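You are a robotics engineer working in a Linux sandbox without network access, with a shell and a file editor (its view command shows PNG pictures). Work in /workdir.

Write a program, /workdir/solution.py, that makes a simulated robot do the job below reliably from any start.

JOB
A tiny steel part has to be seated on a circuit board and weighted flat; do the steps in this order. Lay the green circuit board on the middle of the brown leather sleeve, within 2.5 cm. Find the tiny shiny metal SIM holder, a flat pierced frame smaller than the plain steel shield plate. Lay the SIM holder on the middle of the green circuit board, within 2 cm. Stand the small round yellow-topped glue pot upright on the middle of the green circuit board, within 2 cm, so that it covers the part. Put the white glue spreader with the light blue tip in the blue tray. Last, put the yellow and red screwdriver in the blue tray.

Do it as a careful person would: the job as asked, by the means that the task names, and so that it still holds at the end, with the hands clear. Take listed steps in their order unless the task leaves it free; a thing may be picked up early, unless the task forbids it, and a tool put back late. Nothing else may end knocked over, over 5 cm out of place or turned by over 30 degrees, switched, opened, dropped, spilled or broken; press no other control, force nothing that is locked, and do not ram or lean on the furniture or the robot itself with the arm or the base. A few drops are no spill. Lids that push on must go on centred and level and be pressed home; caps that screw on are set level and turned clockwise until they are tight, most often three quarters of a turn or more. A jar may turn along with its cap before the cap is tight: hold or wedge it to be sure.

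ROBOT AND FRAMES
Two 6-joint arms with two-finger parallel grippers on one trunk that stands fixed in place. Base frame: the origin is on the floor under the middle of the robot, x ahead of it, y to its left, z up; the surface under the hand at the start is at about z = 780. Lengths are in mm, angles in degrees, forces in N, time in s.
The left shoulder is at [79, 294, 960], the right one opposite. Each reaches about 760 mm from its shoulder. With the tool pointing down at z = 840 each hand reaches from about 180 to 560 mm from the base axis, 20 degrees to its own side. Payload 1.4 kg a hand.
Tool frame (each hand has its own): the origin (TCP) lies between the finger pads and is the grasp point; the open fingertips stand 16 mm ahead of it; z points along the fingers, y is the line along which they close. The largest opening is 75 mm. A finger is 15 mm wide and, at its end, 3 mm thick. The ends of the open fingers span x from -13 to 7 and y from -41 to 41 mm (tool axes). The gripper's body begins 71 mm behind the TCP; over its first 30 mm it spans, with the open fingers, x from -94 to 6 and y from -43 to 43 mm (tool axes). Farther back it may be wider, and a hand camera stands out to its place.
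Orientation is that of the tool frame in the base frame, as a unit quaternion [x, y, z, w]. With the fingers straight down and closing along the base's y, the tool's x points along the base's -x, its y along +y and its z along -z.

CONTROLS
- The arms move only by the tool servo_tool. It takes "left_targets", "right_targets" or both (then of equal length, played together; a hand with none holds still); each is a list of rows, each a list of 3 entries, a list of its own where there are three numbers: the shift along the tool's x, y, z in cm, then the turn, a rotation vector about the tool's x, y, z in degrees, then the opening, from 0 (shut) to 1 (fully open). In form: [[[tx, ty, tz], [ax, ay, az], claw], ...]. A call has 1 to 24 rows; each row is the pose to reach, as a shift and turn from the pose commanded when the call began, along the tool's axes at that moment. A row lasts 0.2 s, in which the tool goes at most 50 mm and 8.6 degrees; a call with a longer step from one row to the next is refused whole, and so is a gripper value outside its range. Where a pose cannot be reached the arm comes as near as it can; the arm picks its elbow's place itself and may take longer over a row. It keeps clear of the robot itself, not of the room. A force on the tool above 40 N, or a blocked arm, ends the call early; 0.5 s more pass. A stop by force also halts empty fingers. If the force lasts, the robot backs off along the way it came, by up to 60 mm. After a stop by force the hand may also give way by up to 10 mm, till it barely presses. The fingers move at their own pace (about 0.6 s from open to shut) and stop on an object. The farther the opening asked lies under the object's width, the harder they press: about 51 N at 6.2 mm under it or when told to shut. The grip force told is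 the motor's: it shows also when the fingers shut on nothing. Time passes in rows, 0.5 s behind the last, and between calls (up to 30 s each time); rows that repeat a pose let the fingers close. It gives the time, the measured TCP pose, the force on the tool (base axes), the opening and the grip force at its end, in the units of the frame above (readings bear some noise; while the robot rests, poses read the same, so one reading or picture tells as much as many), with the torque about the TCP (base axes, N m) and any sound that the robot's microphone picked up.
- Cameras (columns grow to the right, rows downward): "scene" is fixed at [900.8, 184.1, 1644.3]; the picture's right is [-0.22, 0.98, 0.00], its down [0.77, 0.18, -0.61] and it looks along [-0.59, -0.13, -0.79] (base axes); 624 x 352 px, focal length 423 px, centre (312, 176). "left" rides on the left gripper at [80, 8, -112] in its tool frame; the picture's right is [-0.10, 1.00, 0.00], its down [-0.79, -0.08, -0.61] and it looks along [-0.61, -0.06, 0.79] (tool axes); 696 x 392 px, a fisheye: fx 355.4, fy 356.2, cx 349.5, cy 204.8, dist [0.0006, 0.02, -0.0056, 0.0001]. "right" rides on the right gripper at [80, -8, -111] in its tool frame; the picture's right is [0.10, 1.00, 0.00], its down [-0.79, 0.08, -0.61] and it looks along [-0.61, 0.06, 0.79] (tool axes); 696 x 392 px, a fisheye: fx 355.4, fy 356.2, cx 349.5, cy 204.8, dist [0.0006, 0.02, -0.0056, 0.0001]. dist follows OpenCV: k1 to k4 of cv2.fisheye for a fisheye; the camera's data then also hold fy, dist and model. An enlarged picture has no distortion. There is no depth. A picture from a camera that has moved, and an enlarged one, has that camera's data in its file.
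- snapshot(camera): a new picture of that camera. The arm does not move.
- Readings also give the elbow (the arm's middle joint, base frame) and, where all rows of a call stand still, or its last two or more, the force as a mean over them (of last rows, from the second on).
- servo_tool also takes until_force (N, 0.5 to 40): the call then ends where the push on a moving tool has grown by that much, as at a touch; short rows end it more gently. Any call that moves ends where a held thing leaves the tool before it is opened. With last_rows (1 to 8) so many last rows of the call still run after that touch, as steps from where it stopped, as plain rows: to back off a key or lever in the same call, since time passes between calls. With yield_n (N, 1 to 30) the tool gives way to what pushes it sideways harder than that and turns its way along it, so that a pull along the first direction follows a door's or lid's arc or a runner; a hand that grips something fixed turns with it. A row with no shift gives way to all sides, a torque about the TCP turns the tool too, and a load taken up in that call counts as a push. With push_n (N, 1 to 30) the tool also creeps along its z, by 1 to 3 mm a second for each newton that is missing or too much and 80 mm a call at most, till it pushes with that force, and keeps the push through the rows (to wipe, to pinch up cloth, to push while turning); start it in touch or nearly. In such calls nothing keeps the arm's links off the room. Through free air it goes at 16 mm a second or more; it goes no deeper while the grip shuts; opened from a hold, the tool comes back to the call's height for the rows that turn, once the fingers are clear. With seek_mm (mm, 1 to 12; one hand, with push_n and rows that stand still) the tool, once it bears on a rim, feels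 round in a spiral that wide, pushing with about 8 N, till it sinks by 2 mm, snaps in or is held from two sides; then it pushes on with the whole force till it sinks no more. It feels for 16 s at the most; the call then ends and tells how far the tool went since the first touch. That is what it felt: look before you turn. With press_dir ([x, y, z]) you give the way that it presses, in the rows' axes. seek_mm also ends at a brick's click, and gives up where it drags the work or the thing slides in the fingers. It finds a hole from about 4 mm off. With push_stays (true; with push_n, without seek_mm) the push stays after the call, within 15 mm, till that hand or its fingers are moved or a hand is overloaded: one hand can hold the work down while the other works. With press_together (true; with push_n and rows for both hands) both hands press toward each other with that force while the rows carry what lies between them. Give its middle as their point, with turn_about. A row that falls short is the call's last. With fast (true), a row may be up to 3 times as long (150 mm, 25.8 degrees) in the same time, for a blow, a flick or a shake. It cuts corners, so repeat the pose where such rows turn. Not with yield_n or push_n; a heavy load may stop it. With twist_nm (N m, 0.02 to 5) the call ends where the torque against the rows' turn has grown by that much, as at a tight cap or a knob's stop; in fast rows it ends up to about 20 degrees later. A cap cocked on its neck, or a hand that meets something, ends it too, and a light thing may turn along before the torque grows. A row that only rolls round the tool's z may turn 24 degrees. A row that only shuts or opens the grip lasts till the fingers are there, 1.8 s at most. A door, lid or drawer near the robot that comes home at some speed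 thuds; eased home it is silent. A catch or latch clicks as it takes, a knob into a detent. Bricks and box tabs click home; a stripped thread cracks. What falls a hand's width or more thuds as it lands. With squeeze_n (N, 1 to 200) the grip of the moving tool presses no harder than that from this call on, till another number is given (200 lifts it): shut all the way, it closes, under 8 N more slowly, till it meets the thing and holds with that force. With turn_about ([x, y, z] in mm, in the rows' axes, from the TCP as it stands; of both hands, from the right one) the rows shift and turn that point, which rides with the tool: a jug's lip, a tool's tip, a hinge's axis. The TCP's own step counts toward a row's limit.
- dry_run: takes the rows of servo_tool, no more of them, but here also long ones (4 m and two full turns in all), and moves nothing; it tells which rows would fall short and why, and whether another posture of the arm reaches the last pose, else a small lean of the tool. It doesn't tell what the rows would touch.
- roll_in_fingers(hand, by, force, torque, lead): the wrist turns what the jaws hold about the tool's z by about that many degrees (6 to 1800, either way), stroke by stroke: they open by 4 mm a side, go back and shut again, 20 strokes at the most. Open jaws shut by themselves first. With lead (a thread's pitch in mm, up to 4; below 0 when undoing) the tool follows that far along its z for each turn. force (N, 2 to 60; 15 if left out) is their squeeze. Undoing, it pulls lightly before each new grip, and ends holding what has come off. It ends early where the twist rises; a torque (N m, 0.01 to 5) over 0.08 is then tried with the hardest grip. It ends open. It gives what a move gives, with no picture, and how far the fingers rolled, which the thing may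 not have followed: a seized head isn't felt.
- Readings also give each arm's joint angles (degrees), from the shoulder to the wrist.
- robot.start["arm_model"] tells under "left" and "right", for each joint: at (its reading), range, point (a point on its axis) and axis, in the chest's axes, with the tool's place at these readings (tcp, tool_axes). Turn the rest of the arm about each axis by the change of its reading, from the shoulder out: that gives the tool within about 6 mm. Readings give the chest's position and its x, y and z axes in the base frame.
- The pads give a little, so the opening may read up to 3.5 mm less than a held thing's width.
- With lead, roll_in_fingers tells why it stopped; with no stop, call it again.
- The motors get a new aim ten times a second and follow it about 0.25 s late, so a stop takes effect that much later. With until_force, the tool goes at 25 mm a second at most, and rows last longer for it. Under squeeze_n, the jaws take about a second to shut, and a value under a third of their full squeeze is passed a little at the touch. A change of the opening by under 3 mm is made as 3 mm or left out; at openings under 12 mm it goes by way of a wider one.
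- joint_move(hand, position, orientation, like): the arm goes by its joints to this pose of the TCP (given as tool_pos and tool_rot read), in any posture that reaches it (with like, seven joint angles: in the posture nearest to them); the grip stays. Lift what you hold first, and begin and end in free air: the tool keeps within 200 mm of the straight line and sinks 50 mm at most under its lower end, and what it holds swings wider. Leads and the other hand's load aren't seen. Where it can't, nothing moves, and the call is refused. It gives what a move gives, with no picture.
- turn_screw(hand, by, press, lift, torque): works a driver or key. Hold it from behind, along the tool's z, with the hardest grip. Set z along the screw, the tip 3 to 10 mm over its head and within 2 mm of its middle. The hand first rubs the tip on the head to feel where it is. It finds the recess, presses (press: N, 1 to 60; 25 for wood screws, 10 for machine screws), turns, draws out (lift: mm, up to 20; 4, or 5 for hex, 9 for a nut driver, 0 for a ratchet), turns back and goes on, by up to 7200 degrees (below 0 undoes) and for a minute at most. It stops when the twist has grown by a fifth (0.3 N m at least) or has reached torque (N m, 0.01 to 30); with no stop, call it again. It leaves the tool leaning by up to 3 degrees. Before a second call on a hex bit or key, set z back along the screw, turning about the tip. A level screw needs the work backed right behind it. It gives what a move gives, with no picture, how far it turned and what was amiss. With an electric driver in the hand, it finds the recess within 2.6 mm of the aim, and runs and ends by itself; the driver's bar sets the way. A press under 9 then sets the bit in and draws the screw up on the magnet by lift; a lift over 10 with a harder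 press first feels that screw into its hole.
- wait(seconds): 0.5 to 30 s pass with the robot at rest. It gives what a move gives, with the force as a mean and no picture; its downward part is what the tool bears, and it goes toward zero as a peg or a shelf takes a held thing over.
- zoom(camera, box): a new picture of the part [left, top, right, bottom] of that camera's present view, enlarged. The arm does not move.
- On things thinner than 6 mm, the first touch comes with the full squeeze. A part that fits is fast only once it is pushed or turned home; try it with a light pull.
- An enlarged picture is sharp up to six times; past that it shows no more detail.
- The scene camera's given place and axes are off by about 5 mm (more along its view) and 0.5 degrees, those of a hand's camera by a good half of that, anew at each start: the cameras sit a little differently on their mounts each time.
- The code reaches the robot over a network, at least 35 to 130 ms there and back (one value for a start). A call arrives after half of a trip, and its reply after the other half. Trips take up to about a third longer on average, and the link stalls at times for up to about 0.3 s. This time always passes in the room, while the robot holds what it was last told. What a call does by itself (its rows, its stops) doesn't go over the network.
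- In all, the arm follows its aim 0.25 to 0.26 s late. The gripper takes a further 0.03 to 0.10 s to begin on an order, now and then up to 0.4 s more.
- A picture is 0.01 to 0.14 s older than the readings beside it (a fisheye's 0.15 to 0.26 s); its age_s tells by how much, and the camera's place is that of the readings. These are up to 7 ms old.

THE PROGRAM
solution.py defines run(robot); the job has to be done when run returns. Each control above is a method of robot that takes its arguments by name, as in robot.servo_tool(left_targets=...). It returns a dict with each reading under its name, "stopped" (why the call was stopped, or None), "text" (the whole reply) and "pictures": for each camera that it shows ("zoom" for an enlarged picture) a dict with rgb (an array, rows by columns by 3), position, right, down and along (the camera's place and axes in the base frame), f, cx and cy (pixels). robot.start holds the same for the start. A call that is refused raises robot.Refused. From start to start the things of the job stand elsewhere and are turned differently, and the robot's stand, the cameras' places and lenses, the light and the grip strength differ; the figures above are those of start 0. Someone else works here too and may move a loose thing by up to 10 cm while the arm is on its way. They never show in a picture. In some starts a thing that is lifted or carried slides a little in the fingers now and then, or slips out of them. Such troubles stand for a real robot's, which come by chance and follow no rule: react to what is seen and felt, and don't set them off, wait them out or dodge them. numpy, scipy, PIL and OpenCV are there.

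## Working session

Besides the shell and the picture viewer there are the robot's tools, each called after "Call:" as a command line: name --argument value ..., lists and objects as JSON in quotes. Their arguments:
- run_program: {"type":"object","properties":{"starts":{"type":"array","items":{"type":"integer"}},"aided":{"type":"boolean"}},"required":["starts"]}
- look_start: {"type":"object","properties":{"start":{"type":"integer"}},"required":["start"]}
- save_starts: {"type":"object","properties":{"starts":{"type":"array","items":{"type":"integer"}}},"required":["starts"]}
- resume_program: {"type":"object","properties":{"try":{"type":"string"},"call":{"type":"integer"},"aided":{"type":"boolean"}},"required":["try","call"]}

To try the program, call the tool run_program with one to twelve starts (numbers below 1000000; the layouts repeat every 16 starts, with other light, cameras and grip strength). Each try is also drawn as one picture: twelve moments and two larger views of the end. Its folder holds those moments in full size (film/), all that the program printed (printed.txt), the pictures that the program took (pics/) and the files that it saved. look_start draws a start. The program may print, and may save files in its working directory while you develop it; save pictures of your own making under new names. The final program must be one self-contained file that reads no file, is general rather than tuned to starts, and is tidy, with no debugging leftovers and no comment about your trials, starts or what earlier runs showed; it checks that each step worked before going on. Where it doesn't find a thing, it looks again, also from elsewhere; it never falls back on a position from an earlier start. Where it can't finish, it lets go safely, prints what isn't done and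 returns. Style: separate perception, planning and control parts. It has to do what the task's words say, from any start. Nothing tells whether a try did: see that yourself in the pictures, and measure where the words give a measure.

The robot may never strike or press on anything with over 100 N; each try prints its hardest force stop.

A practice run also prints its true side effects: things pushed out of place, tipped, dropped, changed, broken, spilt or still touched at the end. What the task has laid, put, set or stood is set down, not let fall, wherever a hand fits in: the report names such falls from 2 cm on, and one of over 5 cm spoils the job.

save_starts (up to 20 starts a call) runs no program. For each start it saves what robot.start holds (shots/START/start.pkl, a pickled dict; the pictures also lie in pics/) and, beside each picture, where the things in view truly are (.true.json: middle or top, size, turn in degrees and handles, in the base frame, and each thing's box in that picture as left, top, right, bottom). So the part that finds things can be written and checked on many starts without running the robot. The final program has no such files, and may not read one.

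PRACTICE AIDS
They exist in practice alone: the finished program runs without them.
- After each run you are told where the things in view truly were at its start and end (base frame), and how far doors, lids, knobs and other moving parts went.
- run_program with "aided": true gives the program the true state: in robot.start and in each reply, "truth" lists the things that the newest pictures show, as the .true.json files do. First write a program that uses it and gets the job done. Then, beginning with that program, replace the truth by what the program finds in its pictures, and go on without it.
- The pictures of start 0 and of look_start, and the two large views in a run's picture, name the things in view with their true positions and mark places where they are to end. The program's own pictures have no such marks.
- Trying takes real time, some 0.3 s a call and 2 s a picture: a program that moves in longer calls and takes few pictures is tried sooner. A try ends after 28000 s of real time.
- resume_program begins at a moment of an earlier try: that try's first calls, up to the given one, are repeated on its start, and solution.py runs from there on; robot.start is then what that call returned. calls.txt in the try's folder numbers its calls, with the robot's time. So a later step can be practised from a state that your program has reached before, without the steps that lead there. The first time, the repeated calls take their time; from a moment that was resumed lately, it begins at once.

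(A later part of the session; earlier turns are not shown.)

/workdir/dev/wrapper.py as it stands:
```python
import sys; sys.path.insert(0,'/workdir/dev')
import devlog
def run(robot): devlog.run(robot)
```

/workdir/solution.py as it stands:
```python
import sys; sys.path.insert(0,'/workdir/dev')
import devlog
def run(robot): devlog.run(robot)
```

Call:
run_program --starts '[50,57,48,55,60]' --aided true

```text
start 50: the program ran to its end; ended at 653 s after 616 calls; force stops 0; side effects: none; picture: runs/017_start50/film.png
truly, at the start (base frame, mm): green circuit board middle [358.0, 336.0, 781.0], turned 102.0 degrees; brown leather phone sleeve middle [457.0, 106.0, 782.0], turned 92.0 degrees; sim holder middle [384.0, 22.0, 781.0], turned -68.0 degrees; screen glue pot middle [476.0, 294.0, 786.0], turned -123.0 degrees; glue spreader middle [399.0, -52.0, 786.0], turned -32.0 degrees; parts tray top [420.0, -270.0, 783.0], turned 0.0 degrees; yellow and red screwdriver middle [688.0, 7.0, 808.0], turned -75.0 degrees; black circuit board middle [420.0, -200.0, 785.0], turned 5.0 degrees; parts tray middle [420.0, -270.0, 800.0], turned 0.0 degrees; spare phone battery middle [420.0, -320.0, 786.0], turned 2.0 degrees; mobile phone middle [597.0, -126.0, 784.0], turned 2.0 degrees; spare phone battery middle [600.0, -244.0, 782.0], turned -88.0 degrees; remote last key middle [627.0, -30.0, 797.0], slid to -0.0 (shut 0.0, open 1.0); remote number zero key middle [625.0, -14.0, 797.0], slid to -0.0 (shut 0.0, open 1.0); remote list key middle [623.0, 2.0, 797.0], slid to -0.0 (shut 0.0, open 1.0); white corner bracket middle [595.0, 64.0, 781.0], turned -90.0 degrees
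truly, at the end (base frame, mm): green circuit board middle [459.0, 105.0, 786.0], turned 92.0 degrees; brown leather phone sleeve middle [457.0, 106.0, 782.0], turned 92.0 degrees; sim holder middle [460.0, 105.0, 789.0], turned -178.0 degrees; screen glue pot middle [460.0, 110.0, 796.0], turned 144.0 degrees; glue spreader middle [364.0, -231.0, 790.0], turned 89.0 degrees; parts tray top [424.0, -271.0, 783.0], turned -1.0 degrees; yellow and red screwdriver middle [489.0, -304.0, 794.0], turned 89.0 degrees; spare phone battery middle [423.0, -321.0, 786.0], turned 2.0 degrees; parts tray middle [424.0, -271.0, 800.0], turned -1.0 degrees; black circuit board middle [424.0, -201.0, 785.0], turned 4.0 degrees; charger start key middle [573.0, -363.0, 797.0], slid to -0.0 (shut 0.0, open 2.0)
truly, parts that move: remote last key slides from 0 (shut) to 1 (open) mm: -0 at the start, -0 to -0 on the way, -0 at the end; remote number zero key slides from 0 (shut) to 1 (open) mm: -0 at the start, -0 to -0 on the way, -0 at the end; remote list key slides from 0 (shut) to 1 (open) mm: -0 at the start, -0 to -0 on the way, -0 at the end; remote number nine key slides from 0 (shut) to 1 (open) mm: -0 at the start, -0 to -0 on the way, -0 at the end; charger start key slides from 0 (shut) to 2 (open) mm: -0 at the start, -0 to -0 on the way, -0 at the end; heating plate dial turns from 0 (shut) to 270 (open) degrees: 0 at the start, 0 to 0 on the way, 0 at the end; cell tester slider slides from 0 (shut) to 4 (open) mm: -0 at the start, -0 to -0 on the way, -0 at the end; ultrasonic bath start key slides from 0 (shut) to 2 (open) mm: -0 at the start, -0 to -0 on the way, -0 at the end
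mode hunt
done: lay the circuit board on the sleeve
setback: the SIM holder is nowhere to be seen
done: lay the SIM holder on the circuit board
setback: the glue pot has been moved
done: stand the glue pot on the SIM holder
done: put the glue spreader in the tray
done: put the screwdriver in the tray

start 57: the program ran to its end; ended at 785 s after 806 calls; force stops 0; side effects: none; picture: runs/017_start57/film.png
truly, at the start (base frame, mm): green circuit board middle [444.0, 444.0, 781.0], turned -35.0 degrees; brown leather phone sleeve middle [415.0, 142.0, 782.0], turned 62.0 degrees; sim holder middle [298.0, 66.0, 781.0], turned 170.0 degrees; screen glue pot middle [453.0, 287.0, 786.0], turned -103.0 degrees; glue spreader middle [337.0, -53.0, 786.0], turned 88.0 degrees; parts tray top [370.0, -270.0, 783.0], turned 0.0 degrees; yellow and red screwdriver middle [638.0, 7.0, 808.0], turned -75.0 degrees; black circuit board middle [370.0, -200.0, 785.0], turned 5.0 degrees; parts tray middle [370.0, -270.0, 800.0], turned 0.0 degrees; cell tester middle [555.0, 265.0, 794.0], turned -90.0 degrees; heating plate dial middle [536.0, 373.0, 811.0], turned to 0.0 degrees (shut 0.0, open 270.0); cell tester slider middle [573.0, 294.0, 807.0], slid to -0.0 (shut 0.0, open 4.0); white corner bracket middle [545.0, 64.0, 781.0], turned -90.0 degrees; spare phone battery middle [370.0, -320.0, 786.0], turned 2.0 degrees; mobile phone middle [547.0, -126.0, 784.0], turned 2.0 degrees; phone battery middle [595.0, 126.0, 786.0], turned -125.0 degrees
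truly, at the end (base frame, mm): green circuit board middle [413.0, 141.0, 786.0], turned 61.0 degrees; brown leather phone sleeve middle [415.0, 142.0, 782.0], turned 62.0 degrees; screen glue pot middle [412.0, 139.0, 796.0], turned -42.0 degrees; glue spreader middle [323.0, -275.0, 790.0], turned -91.0 degrees; parts tray top [369.0, -270.0, 783.0], turned 0.0 degrees; yellow and red screwdriver middle [438.0, -305.0, 794.0], turned 93.0 degrees; spare phone battery middle [369.0, -320.0, 786.0], turned 2.0 degrees; parts tray middle [369.0, -270.0, 800.0], turned 0.0 degrees; black circuit board middle [369.0, -200.0, 785.0], turned 5.0 degrees; charger start key middle [523.0, -363.0, 797.0], slid to -0.0 (shut 0.0, open 2.0); cell tester middle [555.0, 265.0, 794.0], turned -90.0 degrees; battery charger middle [585.0, -335.0, 799.0], turned -90.0 degrees; spare phone battery middle [550.0, -244.0, 782.0], turned -88.0 degrees; heating plate middle [610.0, 435.0, 815.0], turned -90.0 degrees; anti-static brush middle [525.0, -672.0, 787.0], turned -88.0 degrees
truly, parts that move: heating plate dial turns from 0 (shut) to 270 (open) degrees: 0 at the start, 0 to 0 on the way, 0 at the end; cell tester slider slides from 0 (shut) to 4 (open) mm: -0 at the start, -0 to -0 on the way, -0 at the end; charger start key slides from 0 (shut) to 2 (open) mm: -0 at the start, -0 to -0 on the way, -0 at the end; ultrasonic bath start key slides from 0 (shut) to 2 (open) mm: -0 at the start, -0 to -0 on the way, -0 at the end; tweezers upper leg turns from 0 (shut) to 3 (open) degrees: -0 at the start, -0 to -0 on the way, -0 at the end; remote list key slides from 0 (shut) to 1 (open) mm: -0 at the start, -0 to -0 on the way, -0 at the end; remote number seven key slides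 from 0 (shut) to 1 (open) mm: -0 at the start, -0 to -0 on the way, -0 at the end; remote number zero key slides from 0 (shut) to 1 (open) mm: -0 at the start, -0 to -0 on the way, -0 at the end
mode relay
done: lay the circuit board on the sleeve
setback: the SIM holder has been moved
done: lay the SIM holder on the circuit board
done: stand the glue pot on the SIM holder
done: put the glue spreader in the tray
done: put the screwdriver in the tray

start 48: the program ran to its end; ended at 811 s after 799 calls; force stops 0; side effects: none; picture: runs/017_start48/film.png
truly, at the start (base frame, mm): green circuit board middle [354.0, 314.0, 781.0], turned -65.0 degrees; brown leather phone sleeve middle [433.0, 126.0, 782.0], turned 107.0 degrees; sim holder middle [406.0, 11.0, 781.0], turned 30.0 degrees; screen glue pot middle [362.0, 404.0, 786.0], turned -6.0 degrees; glue spreader middle [292.0, 6.0, 786.0], turned 168.0 degrees; parts tray top [370.0, -270.0, 783.0], turned 0.0 degrees; yellow and red screwdriver middle [638.0, 7.0, 808.0], turned -75.0 degrees; black circuit board middle [370.0, -200.0, 785.0], turned 5.0 degrees; parts tray middle [370.0, -270.0, 800.0], turned 0.0 degrees; spare phone battery middle [370.0, -320.0, 786.0], turned 2.0 degrees; mobile phone middle [547.0, -126.0, 784.0], turned 2.0 degrees; white corner bracket middle [545.0, 64.0, 781.0], turned -90.0 degrees; cell tester middle [555.0, 265.0, 794.0], turned -90.0 degrees; heating plate dial middle [536.0, 373.0, 811.0], turned to 0.0 degrees (shut 0.0, open 270.0); spare phone battery middle [550.0, -244.0, 782.0], turned -88.0 degrees; phone battery middle [596.0, 126.0, 786.0], turned -125.0 degrees
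truly, at the end (base frame, mm): green circuit board middle [436.0, 122.0, 786.0], turned -72.0 degrees; brown leather phone sleeve middle [433.0, 126.0, 782.0], turned 107.0 degrees; screen glue pot middle [439.0, 123.0, 796.0], turned 148.0 degrees; glue spreader middle [429.0, -229.0, 790.0], turned -90.0 degrees; parts tray top [371.0, -270.0, 783.0], turned 0.0 degrees; yellow and red screwdriver middle [309.0, -308.0, 794.0], turned 95.0 degrees; spare phone battery middle [371.0, -320.0, 786.0], turned 2.0 degrees; parts tray middle [371.0, -270.0, 800.0], turned 0.0 degrees; black circuit board middle [371.0, -200.0, 785.0], turned 5.0 degrees; charger start key middle [523.0, -363.0, 797.0], slid to -0.0 (shut 0.0, open 2.0); battery charger middle [585.0, -335.0, 799.0], turned -90.0 degrees; cell tester middle [555.0, 265.0, 794.0], turned -90.0 degrees; heating plate middle [610.0, 435.0, 815.0], turned -90.0 degrees; spare phone battery middle [550.0, -244.0, 782.0], turned -88.0 degrees; anti-static brush middle [525.0, -673.0, 787.0], turned -88.0 degrees
truly, parts that move: heating plate dial turns from 0 (shut) to 270 (open) degrees: 0 at the start, 0 to 0 on the way, 0 at the end; tweezers upper leg turns from 0 (shut) to 3 (open) degrees: -0 at the start, -0 to -0 on the way, -0 at the end; charger start key slides from 0 (shut) to 2 (open) mm: -0 at the start, -0 to -0 on the way, -0 at the end; cell tester slider slides from 0 (shut) to 4 (open) mm: -0 at the start, -0 to -0 on the way, -0 at the end; remote volume down key slides from 0 (shut) to 1 (open) mm: -0 at the start, -0 to -0 on the way, -0 at the end; remote info key slides from 0 (shut) to 1 (open) mm: -0 at the start, -0 to -0 on the way, -0 at the end; remote list key slides from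 0 (shut) to 1 (open) mm: -0 at the start, -0 to -0 on the way, -0 at the end; remote number seven key slides from 0 (shut) to 1 (open) mm: -0 at the start, -0 to -0 on the way, -0 at the end
mode drop
setback: the circuit board is not held: the fingers are 27 mm apart
done: lay the circuit board on the sleeve
setback: the SIM holder is not held: the fingers are 32 mm apart
done: lay the SIM holder on the circuit board
setback: the glue pot is not held: the fingers are 29 mm apart
done: stand the glue pot on the SIM holder
setback: the glue spreader is not held: the fingers are 0 mm apart
done: put the glue spreader in the tray
setback: the screwdriver is not held: the fingers are 0 mm apart
done: put the screwdriver in the tray

start 55: the program ran to its end; ended at 814 s after 782 calls; force stops 0; side effects: none; picture: runs/017_start55/film.png
truly, at the start (base frame, mm): green circuit board middle [484.0, 428.0, 781.0], turned 52.0 degrees; brown leather phone sleeve middle [351.0, 297.0, 782.0], turned 98.0 degrees; sim holder middle [435.0, 9.0, 781.0], turned -161.0 degrees; screen glue pot middle [348.0, 429.0, 786.0], turned -27.0 degrees; glue spreader middle [349.0, 109.0, 786.0], turned -69.0 degrees; parts tray top [420.0, -220.0, 783.0], turned 0.0 degrees; yellow and red screwdriver middle [688.0, 57.0, 808.0], turned -75.0 degrees; black circuit board middle [420.0, -150.0, 785.0], turned 5.0 degrees; parts tray middle [420.0, -220.0, 800.0], turned 0.0 degrees; spare phone battery middle [420.0, -270.0, 786.0], turned 2.0 degrees; mobile phone middle [597.0, -76.0, 784.0], turned 2.0 degrees; white corner bracket middle [595.0, 113.0, 781.0], turned -90.0 degrees; spare phone battery middle [600.0, -194.0, 782.0], turned -88.0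 degrees; heating plate dial middle [586.0, 423.0, 811.0], turned to 0.0 degrees (shut 0.0, open 270.0); tweezers upper leg middle [669.0, 100.0, 784.0], turned to -0.0 degrees (shut 0.0, open 3.0)
truly, at the end (base frame, mm): green circuit board middle [348.0, 297.0, 786.0], turned 98.0 degrees; brown leather phone sleeve middle [351.0, 297.0, 782.0], turned 98.0 degrees; screen glue pot middle [350.0, 296.0, 796.0], turned 168.0 degrees; glue spreader middle [479.0, -177.0, 790.0], turned -91.0 degrees; parts tray top [425.0, -220.0, 783.0], turned -1.0 degrees; yellow and red screwdriver middle [366.0, -249.0, 794.0], turned 90.0 degrees; spare phone battery middle [424.0, -270.0, 786.0], turned 1.0 degrees; parts tray middle [425.0, -220.0, 800.0], turned -1.0 degrees; black circuit board middle [425.0, -150.0, 785.0], turned 5.0 degrees; heating plate dial middle [586.0, 423.0, 811.0], turned to 0.0 degrees (shut 0.0, open 270.0); charger start key middle [573.0, -313.0, 797.0], slid to -0.0 (shut 0.0, open 2.0); cell tester middle [605.0, 315.0, 794.0], turned -90.0 degrees; cell tester slider middle [623.0, 343.0, 807.0], slid to -0.0 (shut 0.0, open 4.0)
truly, parts that move: heating plate dial turns from 0 (shut) to 270 (open) degrees: 0 at the start, 0 to 0 on the way, 0 at the end; tweezers upper leg turns from 0 (shut) to 3 (open) degrees: -0 at the start, -0 to -0 on the way, -0 at the end; cell tester slider slides from 0 (shut) to 4 (open) mm: -0 at the start, -0 to -0 on the way, -0 at the end; charger start key slides from 0 (shut) to 2 (open) mm: -0 at the start, -0 to -0 on the way, -0 at the end; remote list key slides from 0 (shut) to 1 (open) mm: -0 at the start, -0 to -0 on the way, -0 at the end; remote number zero key slides from 0 (shut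) to 1 (open) mm: -0 at the start, -0 to -0 on the way, -0 at the end; remote last key slides from 0 (shut) to 1 (open) mm: -0 at the start, -0 to -0 on the way, -0 at the end; remote number seven key slides from 0 (shut) to 1 (open) mm: -0 at the start, -0 to -0 on the way, -0 at the end
mode drop
setback: the circuit board is not held: the fingers are 25 mm apart
done: lay the circuit board on the sleeve
setback: the SIM holder is not held: the fingers are 0 mm apart
done: lay the SIM holder on the circuit board
setback: the glue pot is not held: the fingers are 29 mm apart
done: stand the glue pot on the SIM holder
setback: the glue spreader is not held: the fingers are 0 mm apart
done: put the glue spreader in the tray
setback: the screwdriver is not held: the fingers are 0 mm apart
setback: the screwdriver is not held: the fingers are 16 mm apart
done: put the screwdriver in the tray

start 60: the program ran to its end; ended at 625 s after 662 calls; force stops 0; side effects: none; picture: runs/017_start60/film.png
truly, at the start (base frame, mm): green circuit board middle [467.0, 414.0, 781.0], turned 134.0 degrees; brown leather phone sleeve middle [507.0, 184.0, 782.0], turned 37.0 degrees; sim holder middle [532.0, 90.0, 781.0], turned -2.0 degrees; screen glue pot middle [406.0, 407.0, 786.0], turned -15.0 degrees; glue spreader middle [448.0, 6.0, 786.0], turned 68.0 degrees; parts tray top [470.0, -220.0, 783.0], turned 0.0 degrees; yellow and red screwdriver middle [738.0, 57.0, 808.0], turned -75.0 degrees; black circuit board middle [470.0, -150.0, 785.0], turned 5.0 degrees; parts tray middle [470.0, -220.0, 800.0], turned 0.0 degrees; spare phone battery middle [470.0, -270.0, 786.0], turned 2.0 degrees; mobile phone middle [647.0, -76.0, 784.0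], turned 2.0 degrees; heating plate dial middle [636.0, 423.0, 811.0], turned to 0.0 degrees (shut 0.0, open 270.0); spare phone battery middle [650.0, -194.0, 782.0], turned -88.0 degrees
truly, at the end (base frame, mm): green circuit board middle [507.0, 183.0, 786.0], turned -144.0 degrees; brown leather phone sleeve middle [507.0, 184.0, 782.0], turned 37.0 degrees; screen glue pot middle [509.0, 182.0, 796.0], turned -127.0 degrees; glue spreader middle [524.0, -212.0, 790.0], turned 87.0 degrees; parts tray top [472.0, -220.0, 783.0], turned 0.0 degrees; yellow and red screwdriver middle [420.0, -263.0, 794.0], turned 89.0 degrees; spare phone battery middle [471.0, -270.0, 786.0], turned 2.0 degrees; parts tray middle [472.0, -220.0, 800.0], turned 0.0 degrees; black circuit board middle [472.0, -150.0, 785.0], turned 5.0 degrees; charger start key middle [623.0, -313.0, 797.0], slid to -0.0 (shut 0.0, open 2.0)
truly, parts that move: heating plate dial turns from 0 (shut) to 270 (open) degrees: 0 at the start, 0 to 0 on the way, 0 at the end; cell tester slider slides from 0 (shut) to 4 (open) mm: -0 at the start, -0 to -0 on the way, -0 at the end; remote list key slides from 0 (shut) to 1 (open) mm: -0 at the start, -0 to -0 on the way, -0 at the end; remote number seven key slides from 0 (shut) to 1 (open) mm: -0 at the start, -0 to -0 on the way, -0 at the end; remote number zero key slides from 0 (shut) to 1 (open) mm: -0 at the start, -0 to -0 on the way, -0 at the end; remote number four key slides from 0 (shut) to 1 (open) mm: -0 at the start, -0 to -0 on the way, -0 at the end; tweezers upper leg turns from 0 (shut) to 3 (open) degrees: -0 at the start, -0 to -0 on the way, -0 at the end; remote back key slides from 0 (shut) to 1 (open) mm: -0 at the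 start, -0 to -0 on the way, -0 at the end
mode none
setback: the circuit board has been moved
setback: stopped in row 6 (left hand): the held thing left the tool; the commanded pose is now the measured one
setback: stopped in row 2 (left hand): the held thing left the tool; the commanded pose is now the measured one
setback: stopped in row 5 (left hand): the held thing left the tool; the commanded pose is now the measured one
done: lay the circuit board on the sleeve
done: lay the SIM holder on the circuit board
done: stand the glue pot on the SIM holder
done: put the glue spreader in the tray
done: put the screwdriver in the tray
```

```bash
cd /workdir; cp dev/wrapper.py solution.py; awk '/done 1/{f=1} !f' runs/017_start60/trace.txt | grep -v "confirm\|survey\|settle\|look\|let_go\|review" | cut -c1-170| cut -d' ' -f1,3-
```

```text
2 fit left True [  80.     6.3 -111.6]
4 fit right True [  77.6   -7.2 -107.6]
25 plan left cost 0 relay False tilt 0 spin 0 w38 place [505.5 175.4 786. ]
26 travel 1 p[468.3 405.6 866. ] lag[2.2 0.5 6. ] F[0 0 2] w75.1 f0.1
29 see r16 board [467.8 405.9 781. ] y134 s0.76 T[467 414 781] y134 t0 d[2.1 0.4 0. ]
29 plan left cost -22 relay False tilt 0 spin 0 w38 place [505.5 175.4 786. ]
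35 see r16 None board
35 see r115 board [517.  342.6 781. ] y133 s0.62 T[520 351 781] y133 t0 d[ 49.2 -63.3   0. ]
35 pick !! Setback('the circuit board has been moved')
41 withdraw 5 p[470.8 403.4 849.4] lag[-3.3 -0.7 -8.8] F[ 1  0 -3] w69.9 f0.1
42 travel 1 p[224.9 408.4 977.8] lag[ 3.1  0.2 -2.1] F[3 2 0] w75.1 f0.0
64 plan left cost 0 relay False tilt 0 spin 0 w38 place [505.5 175.4 786. ]
65 travel 1 p[519.9 343.1 865.4] lag[2.5 1.  5.4] F[-1  0  1] w75.1 f0.1
68 see r16 board [517.8 343.1 781. ] y133 s0.77 T[520 351 781] y133 t0 d[0.8 0.4 0. ]
68 plan left cost -22 relay False tilt 0 spin 0 w38 place [505.5 175.4 786. ]
75 see r16 board [517.5 343.2 781. ] y133 s0.77 T[520 351 781] y133 t0 d[-0.3  0.1  0. ]
83 lower 7 err[ 0.3 -0.2 -1.2] [ 0.2 -0.   0. ] p[518.2 342.5 794.8] lag[ 2.3 -0.5 11.9] F[4 0 4] w56.0 f0.0
85 touch -0.8
86 see r16 board [517.5 343.2 781. ] y133 s0.72 T[520 351 781] y133 t0 d[0. 0. 0.]
88 shut 2 p[517.3 341.5 795.9] lag[ 1.8 -0.9 11.8] F[2 1 4] w37.4 f13.7
95 withdraw 7 p[517.4 341.9 818.5] lag[-3.2 -0.1 -9.5] F[ 2  0 -2] w37.1 f13.2
96 travel !! Setback('stopped in row 6 (left hand): the held thing left the tool; the commanded pose is now the measured one')
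96 deliver !! Setback('stopped in row 6 (left hand): the held thing left the tool; the commanded pose is now the measured one')
102 withdraw 5 p[511.2 294.2 855.5] lag[-2.5  0.2 -8. ] F[ 1  0 -2] w38.3 f0.0
103 travel 1 p[220.7 409.3 981.3] lag[-0.2 -1.   0.2] F[ 0 -2 -1] w75.1 f0.1
125 plan left cost 12 relay False tilt 0 spin 0 w58 place [505.5 175.4 786. ]
126 travel 1 p[507.5 313.7 865.4] lag[-2.2  0.7  5.4] F[-3  0  1] w75.1 f0.0
129 see r16 board [509.4 312.4 781. ] y154 s0.82 T[512 320 781] y154 t0 d[0. 0. 0.]
129 plan left cost -7 relay False tilt 0 spin 0 w58 place [505.5 175.4 786. ]
134 see r16 board [509.3 312.4 781. ] y154 s0.79 T[512 320 781] y154 t0 d[-0.1  0.1  0. ]
141 lower 5 err[ 0.3 -0.3  0.9] [-0.1 -0.1 -0.1] p[509.9 312.8 796.9] lag[ 3.9 -1.6 11.4] F[4 1 4] w75.1 f0.1
143 touch 0.4
144 see r16 board [509.3 312.4 781. ] y154 s0.77 T[512 320 781] y154 t0 d[0. 0. 0.]
146 shut 2 p[508.  312.3 795.8] lag[ 1.6 -1.3 11.2] F[4 0 4] w57.4 f12.1
153 withdraw !! Setback('stopped in row 2 (left hand): the held thing left the tool; the commanded pose is now the measured one')
153 pick !! Setback('stopped in row 2 (left hand): the held thing left the tool; the commanded pose is now the measured one')
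158 withdraw 4 p[507.6 312.4 833.2] lag[-2.1 -1.  -9.1] F[ 0  0 -2] w54.2 f0.0
159 travel 1 p[218.9 410.5 979.2] lag[5.  1.6 0.2] F[2 0 2] w75.1 f0.1
181 plan left cost 23 relay False tilt 0 spin 0 w38 place [505.5 175.4 786. ]
182 travel 1 p[508.  312.6 863. ] lag[-1.8  0.4  3. ] F[-9 -1 -1] w75.1 f0.0
185 see r16 board [508.  313.6 781. ] y154 s0.74 T[510 321 781] y154 t0 d[-1.2  1.2  0. ]
185 plan left cost -2 relay False tilt 0 spin 0 w38 place [505.5 175.4 786. ]
191 see r16 board [507.9 313.5 781. ] y154 s0.73 T[510 321 781] y154 t0 d[-0.1 -0.1  0. ]
204 lower 12 err[ 0.1  0.2 -2. ] [-0.   0.1  0.2] p[508.6 313.4 794. ] lag[ 0.9 -1.4 11.4] F[-3 -2  3] w56.8 f0.1
206 touch -0.5
207 see r16 board [507.6 313.6 781. ] y154 s0.72 T[510 321 781] y154 t0 d[-0.3  0.1  0. ]
209 shut 2 p[509.1 313.4 795.7] lag[ 1.9 -0.2 11. ] F[ 3 -1  5] w37.1 f13.0
216 withdraw 7 p[505.6 313.8 818.1] lag[-4.5  0.1 -9.3] F[-8 -1 -2] w37.1 f13.0
217 travel !! Setback('stopped in row 5 (left hand): the held thing left the tool; the commanded pose is now the measured one')
217 deliver !! Setback('stopped in row 5 (left hand): the held thing left the tool; the commanded pose is now the measured one')
221 withdraw 3 p[507.4 271.7 850.6] lag[-5.   0.8 -8.6] F[-2  0 -2] w36.8 f0.0
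222 travel 1 p[222.3 413.3 980.9] lag[2.6 2.8 0.2] F[3 2 1] w74.8 f0.0
244 plan left cost 33 relay False tilt 0 spin 0 w58 place [505.5 175.4 786. ]
245 travel 1 p[506. 295. 863.] lag[1.  0.4 3. ] F[1 0 1] w74.8 f0.1
248 see r16 board [505.3 295.3 781. ] y168 s0.81 T[507 302 781] y168 t0 d[0.1 0.1 0. ]
248 plan left cost 10 relay False tilt 0 spin 0 w58 place [505.5 175.4 786. ]
254 see r16 board [505.1 295.3 781. ] y168 s0.83 T[507 302 781] y168 t0 d[-0.2  0.   0. ]
262 lower 6 err[-1.3  0.4  0.5] [-0.1  0.4 -0. ] p[503.6 295.1 796.5] lag[-3.3  1.8 12.5] F[-6  0  4] w74.5 f0.0
264 touch 0.7
265 see r16 board [505.1 295.3 781. ] y168 s0.82 T[507 302 781] y168 t0 d[0. 0. 0.]
267 shut 2 p[507.  294.9 795.6] lag[ 0.4  1.6 12.1] F[-4  0  4] w57.1 f14.3
275 withdraw 8 p[505.7 294.6 816. ] lag[-4.9  1.  -9.9] F[ 2  0 -2] w57.1 f13.0
276 travel 1 p[518.1 155.4 834.3] lag[-2.2  0.1  3.7] F[-7  3 -1] w57.1 f12.9
278 see r16 sleeve [504.1 177.8 784.5] y36 s0.87 T[507 184 782] y37 t0 d[-1.4  2.4  0. ]
284 see r12 board [503.  176.9 799. ] y-144 s0.73 T[506 183 800] y-144 t0 d[0. 0. 0.]
287 lower 3 err[-1.8 -0.6  0.9] [-0.1 -0.  -0.2] p[502.3 177.2 801.5] lag[-3.  -1.3 -3.2] F[-4  1  0] w57.1 f12.9
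292 withdraw 4 p[504.1 176.6 848.7] lag[-1.8 -1.3 -8.5] F[ 4 -2 -1] w71.3 f0.1
295 see r16 board [502.8 177.  786. ] y-145 s0.78 T[506 183 786] y-144 t0 d[ 0.4 -0.1  0. ]
296 travel 1 p[225.1 410.8 977.9] lag[ 3.5 -0.5 -0.9] F[3 1 2] w75.1 f0.1
```

```bash
cd /workdir; awk '/done 2/{f=1} !f' runs/017_start50/trace.txt | grep "hunt\|look\|see\|review\|travel\|confirm" | cut -c1-150| cut -d' ' -f1,3- | head -90
```

```text
29 confirm False None
30 travel 1 p[317.  444.5 900.2] lag[2.4 1.2 5.2] F[-1  0  1] w74.9 f0.0
32 look left True d[ 1.7 16.5  4.4] E[-0.5 -1.5 -1.1]
33 see r12 board [361.8 348.  781. ] y102 s0.73 T[358 336 781] y102 t0 d[ 0.2 -0.2  0. ]
33 hunt board [361.8 348.  781. ] y102 s0.73 T[358 336 781] y102 t0
33 confirm True sleeve [462.3 113.9 784.5] y92 s0.94 T[457 106 782] y92 t0
33 review ======== done 0
34 travel 1 p[361.9 348.  861.8] lag[-0.   0.7  1.8] F[2 0 2] w74.9 f0.1
36 look left True d[ 2.4 15.1  4.8] E[-2.1 -0.1 -1.3]
37 see r16 board [361.8 348.  781. ] y102 s0.82 T[358 336 781] y102 t0 d[0.1 0.1 0. ]
42 look left True d[ 2.9 14.1  4.5] E[-2.   0.1 -0.9]
43 see r16 board [361.8 347.9 781. ] y101 s0.80 T[358 336 781] y102 t0 d[ 0.  -0.2  0. ]
53 look left True d[ 2.5 13.3  4.6] E[-2.   0.1 -0.8]
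54 see r16 board [361.7 347.9 781. ] y101 s0.78 T[358 336 781] y102 t0 d[-0.1  0.1  0. ]
64 travel 1 p[464.3  88.3 834.2] lag[1.2 2.2 3.2] F[0 2 0] w37.3 f14.1
66 look left True d[2.2 7.9 0.5] E[-2.   0.2 -1.1]
66 see r16 sleeve [460.5 114.2 784.5] y92 s0.89 T[457 106 782] y92 t0 d[-1.9  0.4  0. ]
72 look left True d[1.  6.6 0.4] E[-2.   0.3 -0.8]
73 see r12 board [460.9 112.6 800.1] y92 s0.76 T[457 104 800] y92 t1 d[0.5 0.1 0. ]
89 look left True d[1.4 6.8 0.2] E[-2.1  0.2 -0.9]
90 see r16 board [460.2 114.7 786. ] y92 s0.83 T[456 106 786] y92 t0 d[0.1 0.1 0. ]
91 travel 1 p[223.3 428.1 979.8] lag[ 2.   1.2 -0.4] F[2 1 1] w74.9 f0.2
117 confirm True board [460.2 114.7 786. ] y92 s0.83 T[456 106 786] y92 t0
117 confirm False None
118 travel 1 p[314.9 445.4 900.1] lag[0.3 2.2 5.1] F[0 0 2] w74.9 f0.2
120 look left True d[ 3.2 16.8  1.5] E[-0.6 -1.4 -1.1]
121 travel 1 p[306.1 301.3 895.3] lag[1.1 1.3 0.3] F[ 3  1 -1] w74.9 f0.1
123 look left True d[ 3.1 12.8  0.9] E[-0.9 -1.7 -1.1]
124 travel 1 p[314.3 158.2 896.3] lag[-0.3  1.4  1.3] F[-2  2  0] w74.9 f0.1
126 look left True d[2.2 8.8 0.3] E[-1.3 -1.7 -1.2]
127 travel 1 p[224.5 429.4 978.8] lag[ 2.4  0.5 -1.5] F[3 1 1] w74.9 f0.0
129 travel 1 p[ 319.7 -106.5  896. ] lag[-0.3 -1.5  1. ] F[-2 -2 -1] w74.9 f0.1
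131 look right True d[1.4 6.6 3.5] E[2.5 0.  0.9]
132 travel 1 p[ 306.5 -254.5  892. ] lag[ 0.2 -0.7 -3. ] F[4 1 1] w74.9 f0.0
134 look right True d[-0.3  6.1  3.2] E[2.2 0.1 0.7]
135 travel 1 p[ 309.7 -393.5  894. ] lag[-0.1  0.2 -1. ] F[-2  0 -1] w74.9 f0.1
137 look right True d[-1.9  6.2  2.3] E[ 1.6 -0.1  0.7]
138 travel 1 p[ 525.5 -405.2  897.4] lag[-1.3 -1.5  2.4] F[-8  1 -1] w74.9 f0.1
140 look right True d[-1.3  5.3  0.7] E[1.9 0.3 1.1]
141 travel 1 p[ 523.4 -246.5  887.6] lag[-2.1  1.7 -7.4] F[ 2  0 -1] w74.9 f0.1
143 look right True d[-0.4  6.1  1.6] E[2.  0.3 0.9]
144 travel 1 p[529.  -92.1 898.7] lag[-2.4 -1.6  3.7] F[-4 -2 -1] w74.9 f0.1
146 look right True d[0.8 5.3 1.9] E[2.2 0.6 1. ]
147 travel 1 p[ 225.2 -414.2  980.5] lag[ 4.5  0.4 -1.4] F[ 5 -3  3] w74.9 f0.0
149 travel 1 p[529.8 143.8 899.4] lag[0.9 0.1 4.4] F[-10   4  -1] w74.9 f0.2
151 look left True d[3.6 7.3 2. ] E[-1.1 -1.3 -1. ]
152 travel 1 p[524.6 299.2 887.6] lag[-0.4 -0.8 -7.4] F[ 2  0 -1] w74.9 f0.0
154 look left True d[5.  8.7 1.5] E[-0.9 -1.3 -1. ]
155 travel 1 p[526.4 454.6 897.9] lag[-2.4 -1.7  2.9] F[1 0 1] w74.9 f0.1
158 look left True d[ 6.  12.1  2.5] E[-0.5 -1.3 -1. ]
158 hunt !! Setback('the SIM holder is nowhere to be seen')
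158 review !! Setback('the SIM holder is nowhere to be seen')
163 travel 1 p[227.8 431.6 982.3] lag[ 1.9 -0.6 -0.2] F[3 0 1] w74.9 f0.0
189 confirm True board [460.2 114.7 786. ] y92 s0.83 T[456 106 786] y92 t0
189 confirm False None
190 travel 1 p[315.5 445.9 898. ] lag[0.9 2.6 3. ] F[-1  1  1] w74.9 f0.0
192 look left True d[ 3.2 16.8  1.4] E[-0.5 -1.5 -1.1]
193 travel 1 p[306.1 301.7 894.8] lag[ 1.1  1.7 -0.2] F[3 0 0] w74.9 f0.1
195 look left True d[ 3.3 12.8  1. ] E[-0.9 -1.8 -1.1]
196 travel 1 p[314.6 157.9 896.9] lag[-0.   1.1  1.9] F[-2  1  0] w74.9 f0.1
198 look left True d[ 1.7  8.4 -0. ] E[-1.4 -1.8 -1.1]
199 see r12 holder [386.6  31.6 781. ] y21 s0.84 T[384  22 781] y22 t0 d[0.2 0.2 0. ]
199 hunt holder [386.6  31.6 781. ] y21 s0.84 T[384  22 781] y22 t0
199 confirm True board [460.2 114.7 786. ] y92 s0.83 T[456 106 786] y92 t0
199 review ======== done 1
200 travel 1 p[372.5  27.9 862.4] lag[0.5 1.9 2.4] F[-5  4 -1] w74.9 f0.0
202 look left True d[ 3.   7.5 -0.4] E[ 0.3 -1.7 -1.2]
203 see r16 holder [386.5  31.9 781. ] y21 s0.77 T[384  22 781] y22 t0 d[-0.1  0.3  0. ]
208 look left True d[ 2.7  7.4 -1.2] E[ 0.3 -1.7 -1.1]
209 see r16 holder [386.5  31.9 781. ] y21 s0.78 T[384  22 781] y22 t0 d[ 0. -0.  0.]
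220 look left True d[ 3.   7.3 -1.2] E[ 0.3 -1.7 -1.1]
221 see r16 holder [386.5  31.8 781. ] y21 s0.75 T[384  22 781] y22 t0 d[-0.1 -0.1  0. ]
232 travel 1 p[458.6 103.4 836.5] lag[-1.9 -1.8  2.7] F[-4  3 -1] w19.5 f7.1
234 look left True d[0.5 5.8 0.8] E[-2.   0.  -0.9]
235 see r16 board [459.9 115.2 786. ] y92 s0.77 T[456 106 786] y92 t0 d[-0.3  0.4  0. ]
239 look left True d[1.1 6.7 0.6] E[-2.1  0.3 -0.8]
240 see r12 holder [460.  114.7 801.7] y-91 s0.51 T[456 106 802] y268 t0 d[-0.2 -0.6  0. ]
252 look left True d[1.5 6.6 0.5] E[-2.1  0.1 -0.8]
253 see r16 holder [459.2 116.1 789. ] y-90 s0.44 T[455 107 789] y-88 t0 d[0.6 0.6 0. ]
254 travel 1 p[223.5 426.5 979.5] lag[ 2.1 -0.2 -1. ] F[2 1 1] w74.9 f0.2
280 confirm False holder [459.2 116.1 789. ] y-90 s0.44 T[455 107 789] y-88 t0
281 travel 1 p[391.1 148.4 898.1] lag[-0.   1.   3.1] F[-5  3  0] w74.9 f0.1
283 look left True d[2.6 8.7 0.6] E[-1.3 -1.6 -1.1]
284 see r16 holder [459.1 116.2 789. ] y-89 s0.39 T[455 107 789] y-88 t0 d[-0.1  0.2  0. ]
284 hunt holder [459.1 116.2 789. ] y-89 s0.39 T[455 107 789] y-88 t0
284 confirm True pot [479.1 305.4 792.5] y0 s0.92 T[476 294 786] y-123 t0
```

```bash
cd /workdir; ls dev dev/parts; wc -l dev/parts/*; cat dev/build.sh
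```

```text
dev:
__pycache__
build.sh
devlog.py
dryplan.py
ed.py
evalfind.py
evalscene.py
exp_force.py
exp_lib.py
exp_sim.py
final.py
kin.py
lib.py
mont.py
p0.py
parts
plans.py
rec.py
replay.py
show.py
sol.py
summ.py
t1.py
t2.py
t3.py
t4.py
t5.py
t6.py
t7.py
t8.py
wrapper.py

dev/parts:
10_geometry.py
20_camera.py
30_gripper.py
40_things.py
45_eyes.py
47_bench.py
50_model.py
55_obstacles.py
60_plan.py
70_hand.py
80_job.py
   92 dev/parts/10_geometry.py
  262 dev/parts/20_camera.py
   86 dev/parts/30_gripper.py
  261 dev/parts/40_things.py
  155 dev/parts/45_eyes.py
   89 dev/parts/47_bench.py
   93 dev/parts/50_model.py
   71 dev/parts/55_obstacles.py
  224 dev/parts/60_plan.py
  184 dev/parts/70_hand.py
  368 dev/parts/80_job.py
 1885 total
#!/bin/bash
cd /workdir; cat dev/parts/*.py > dev/sol.py
```

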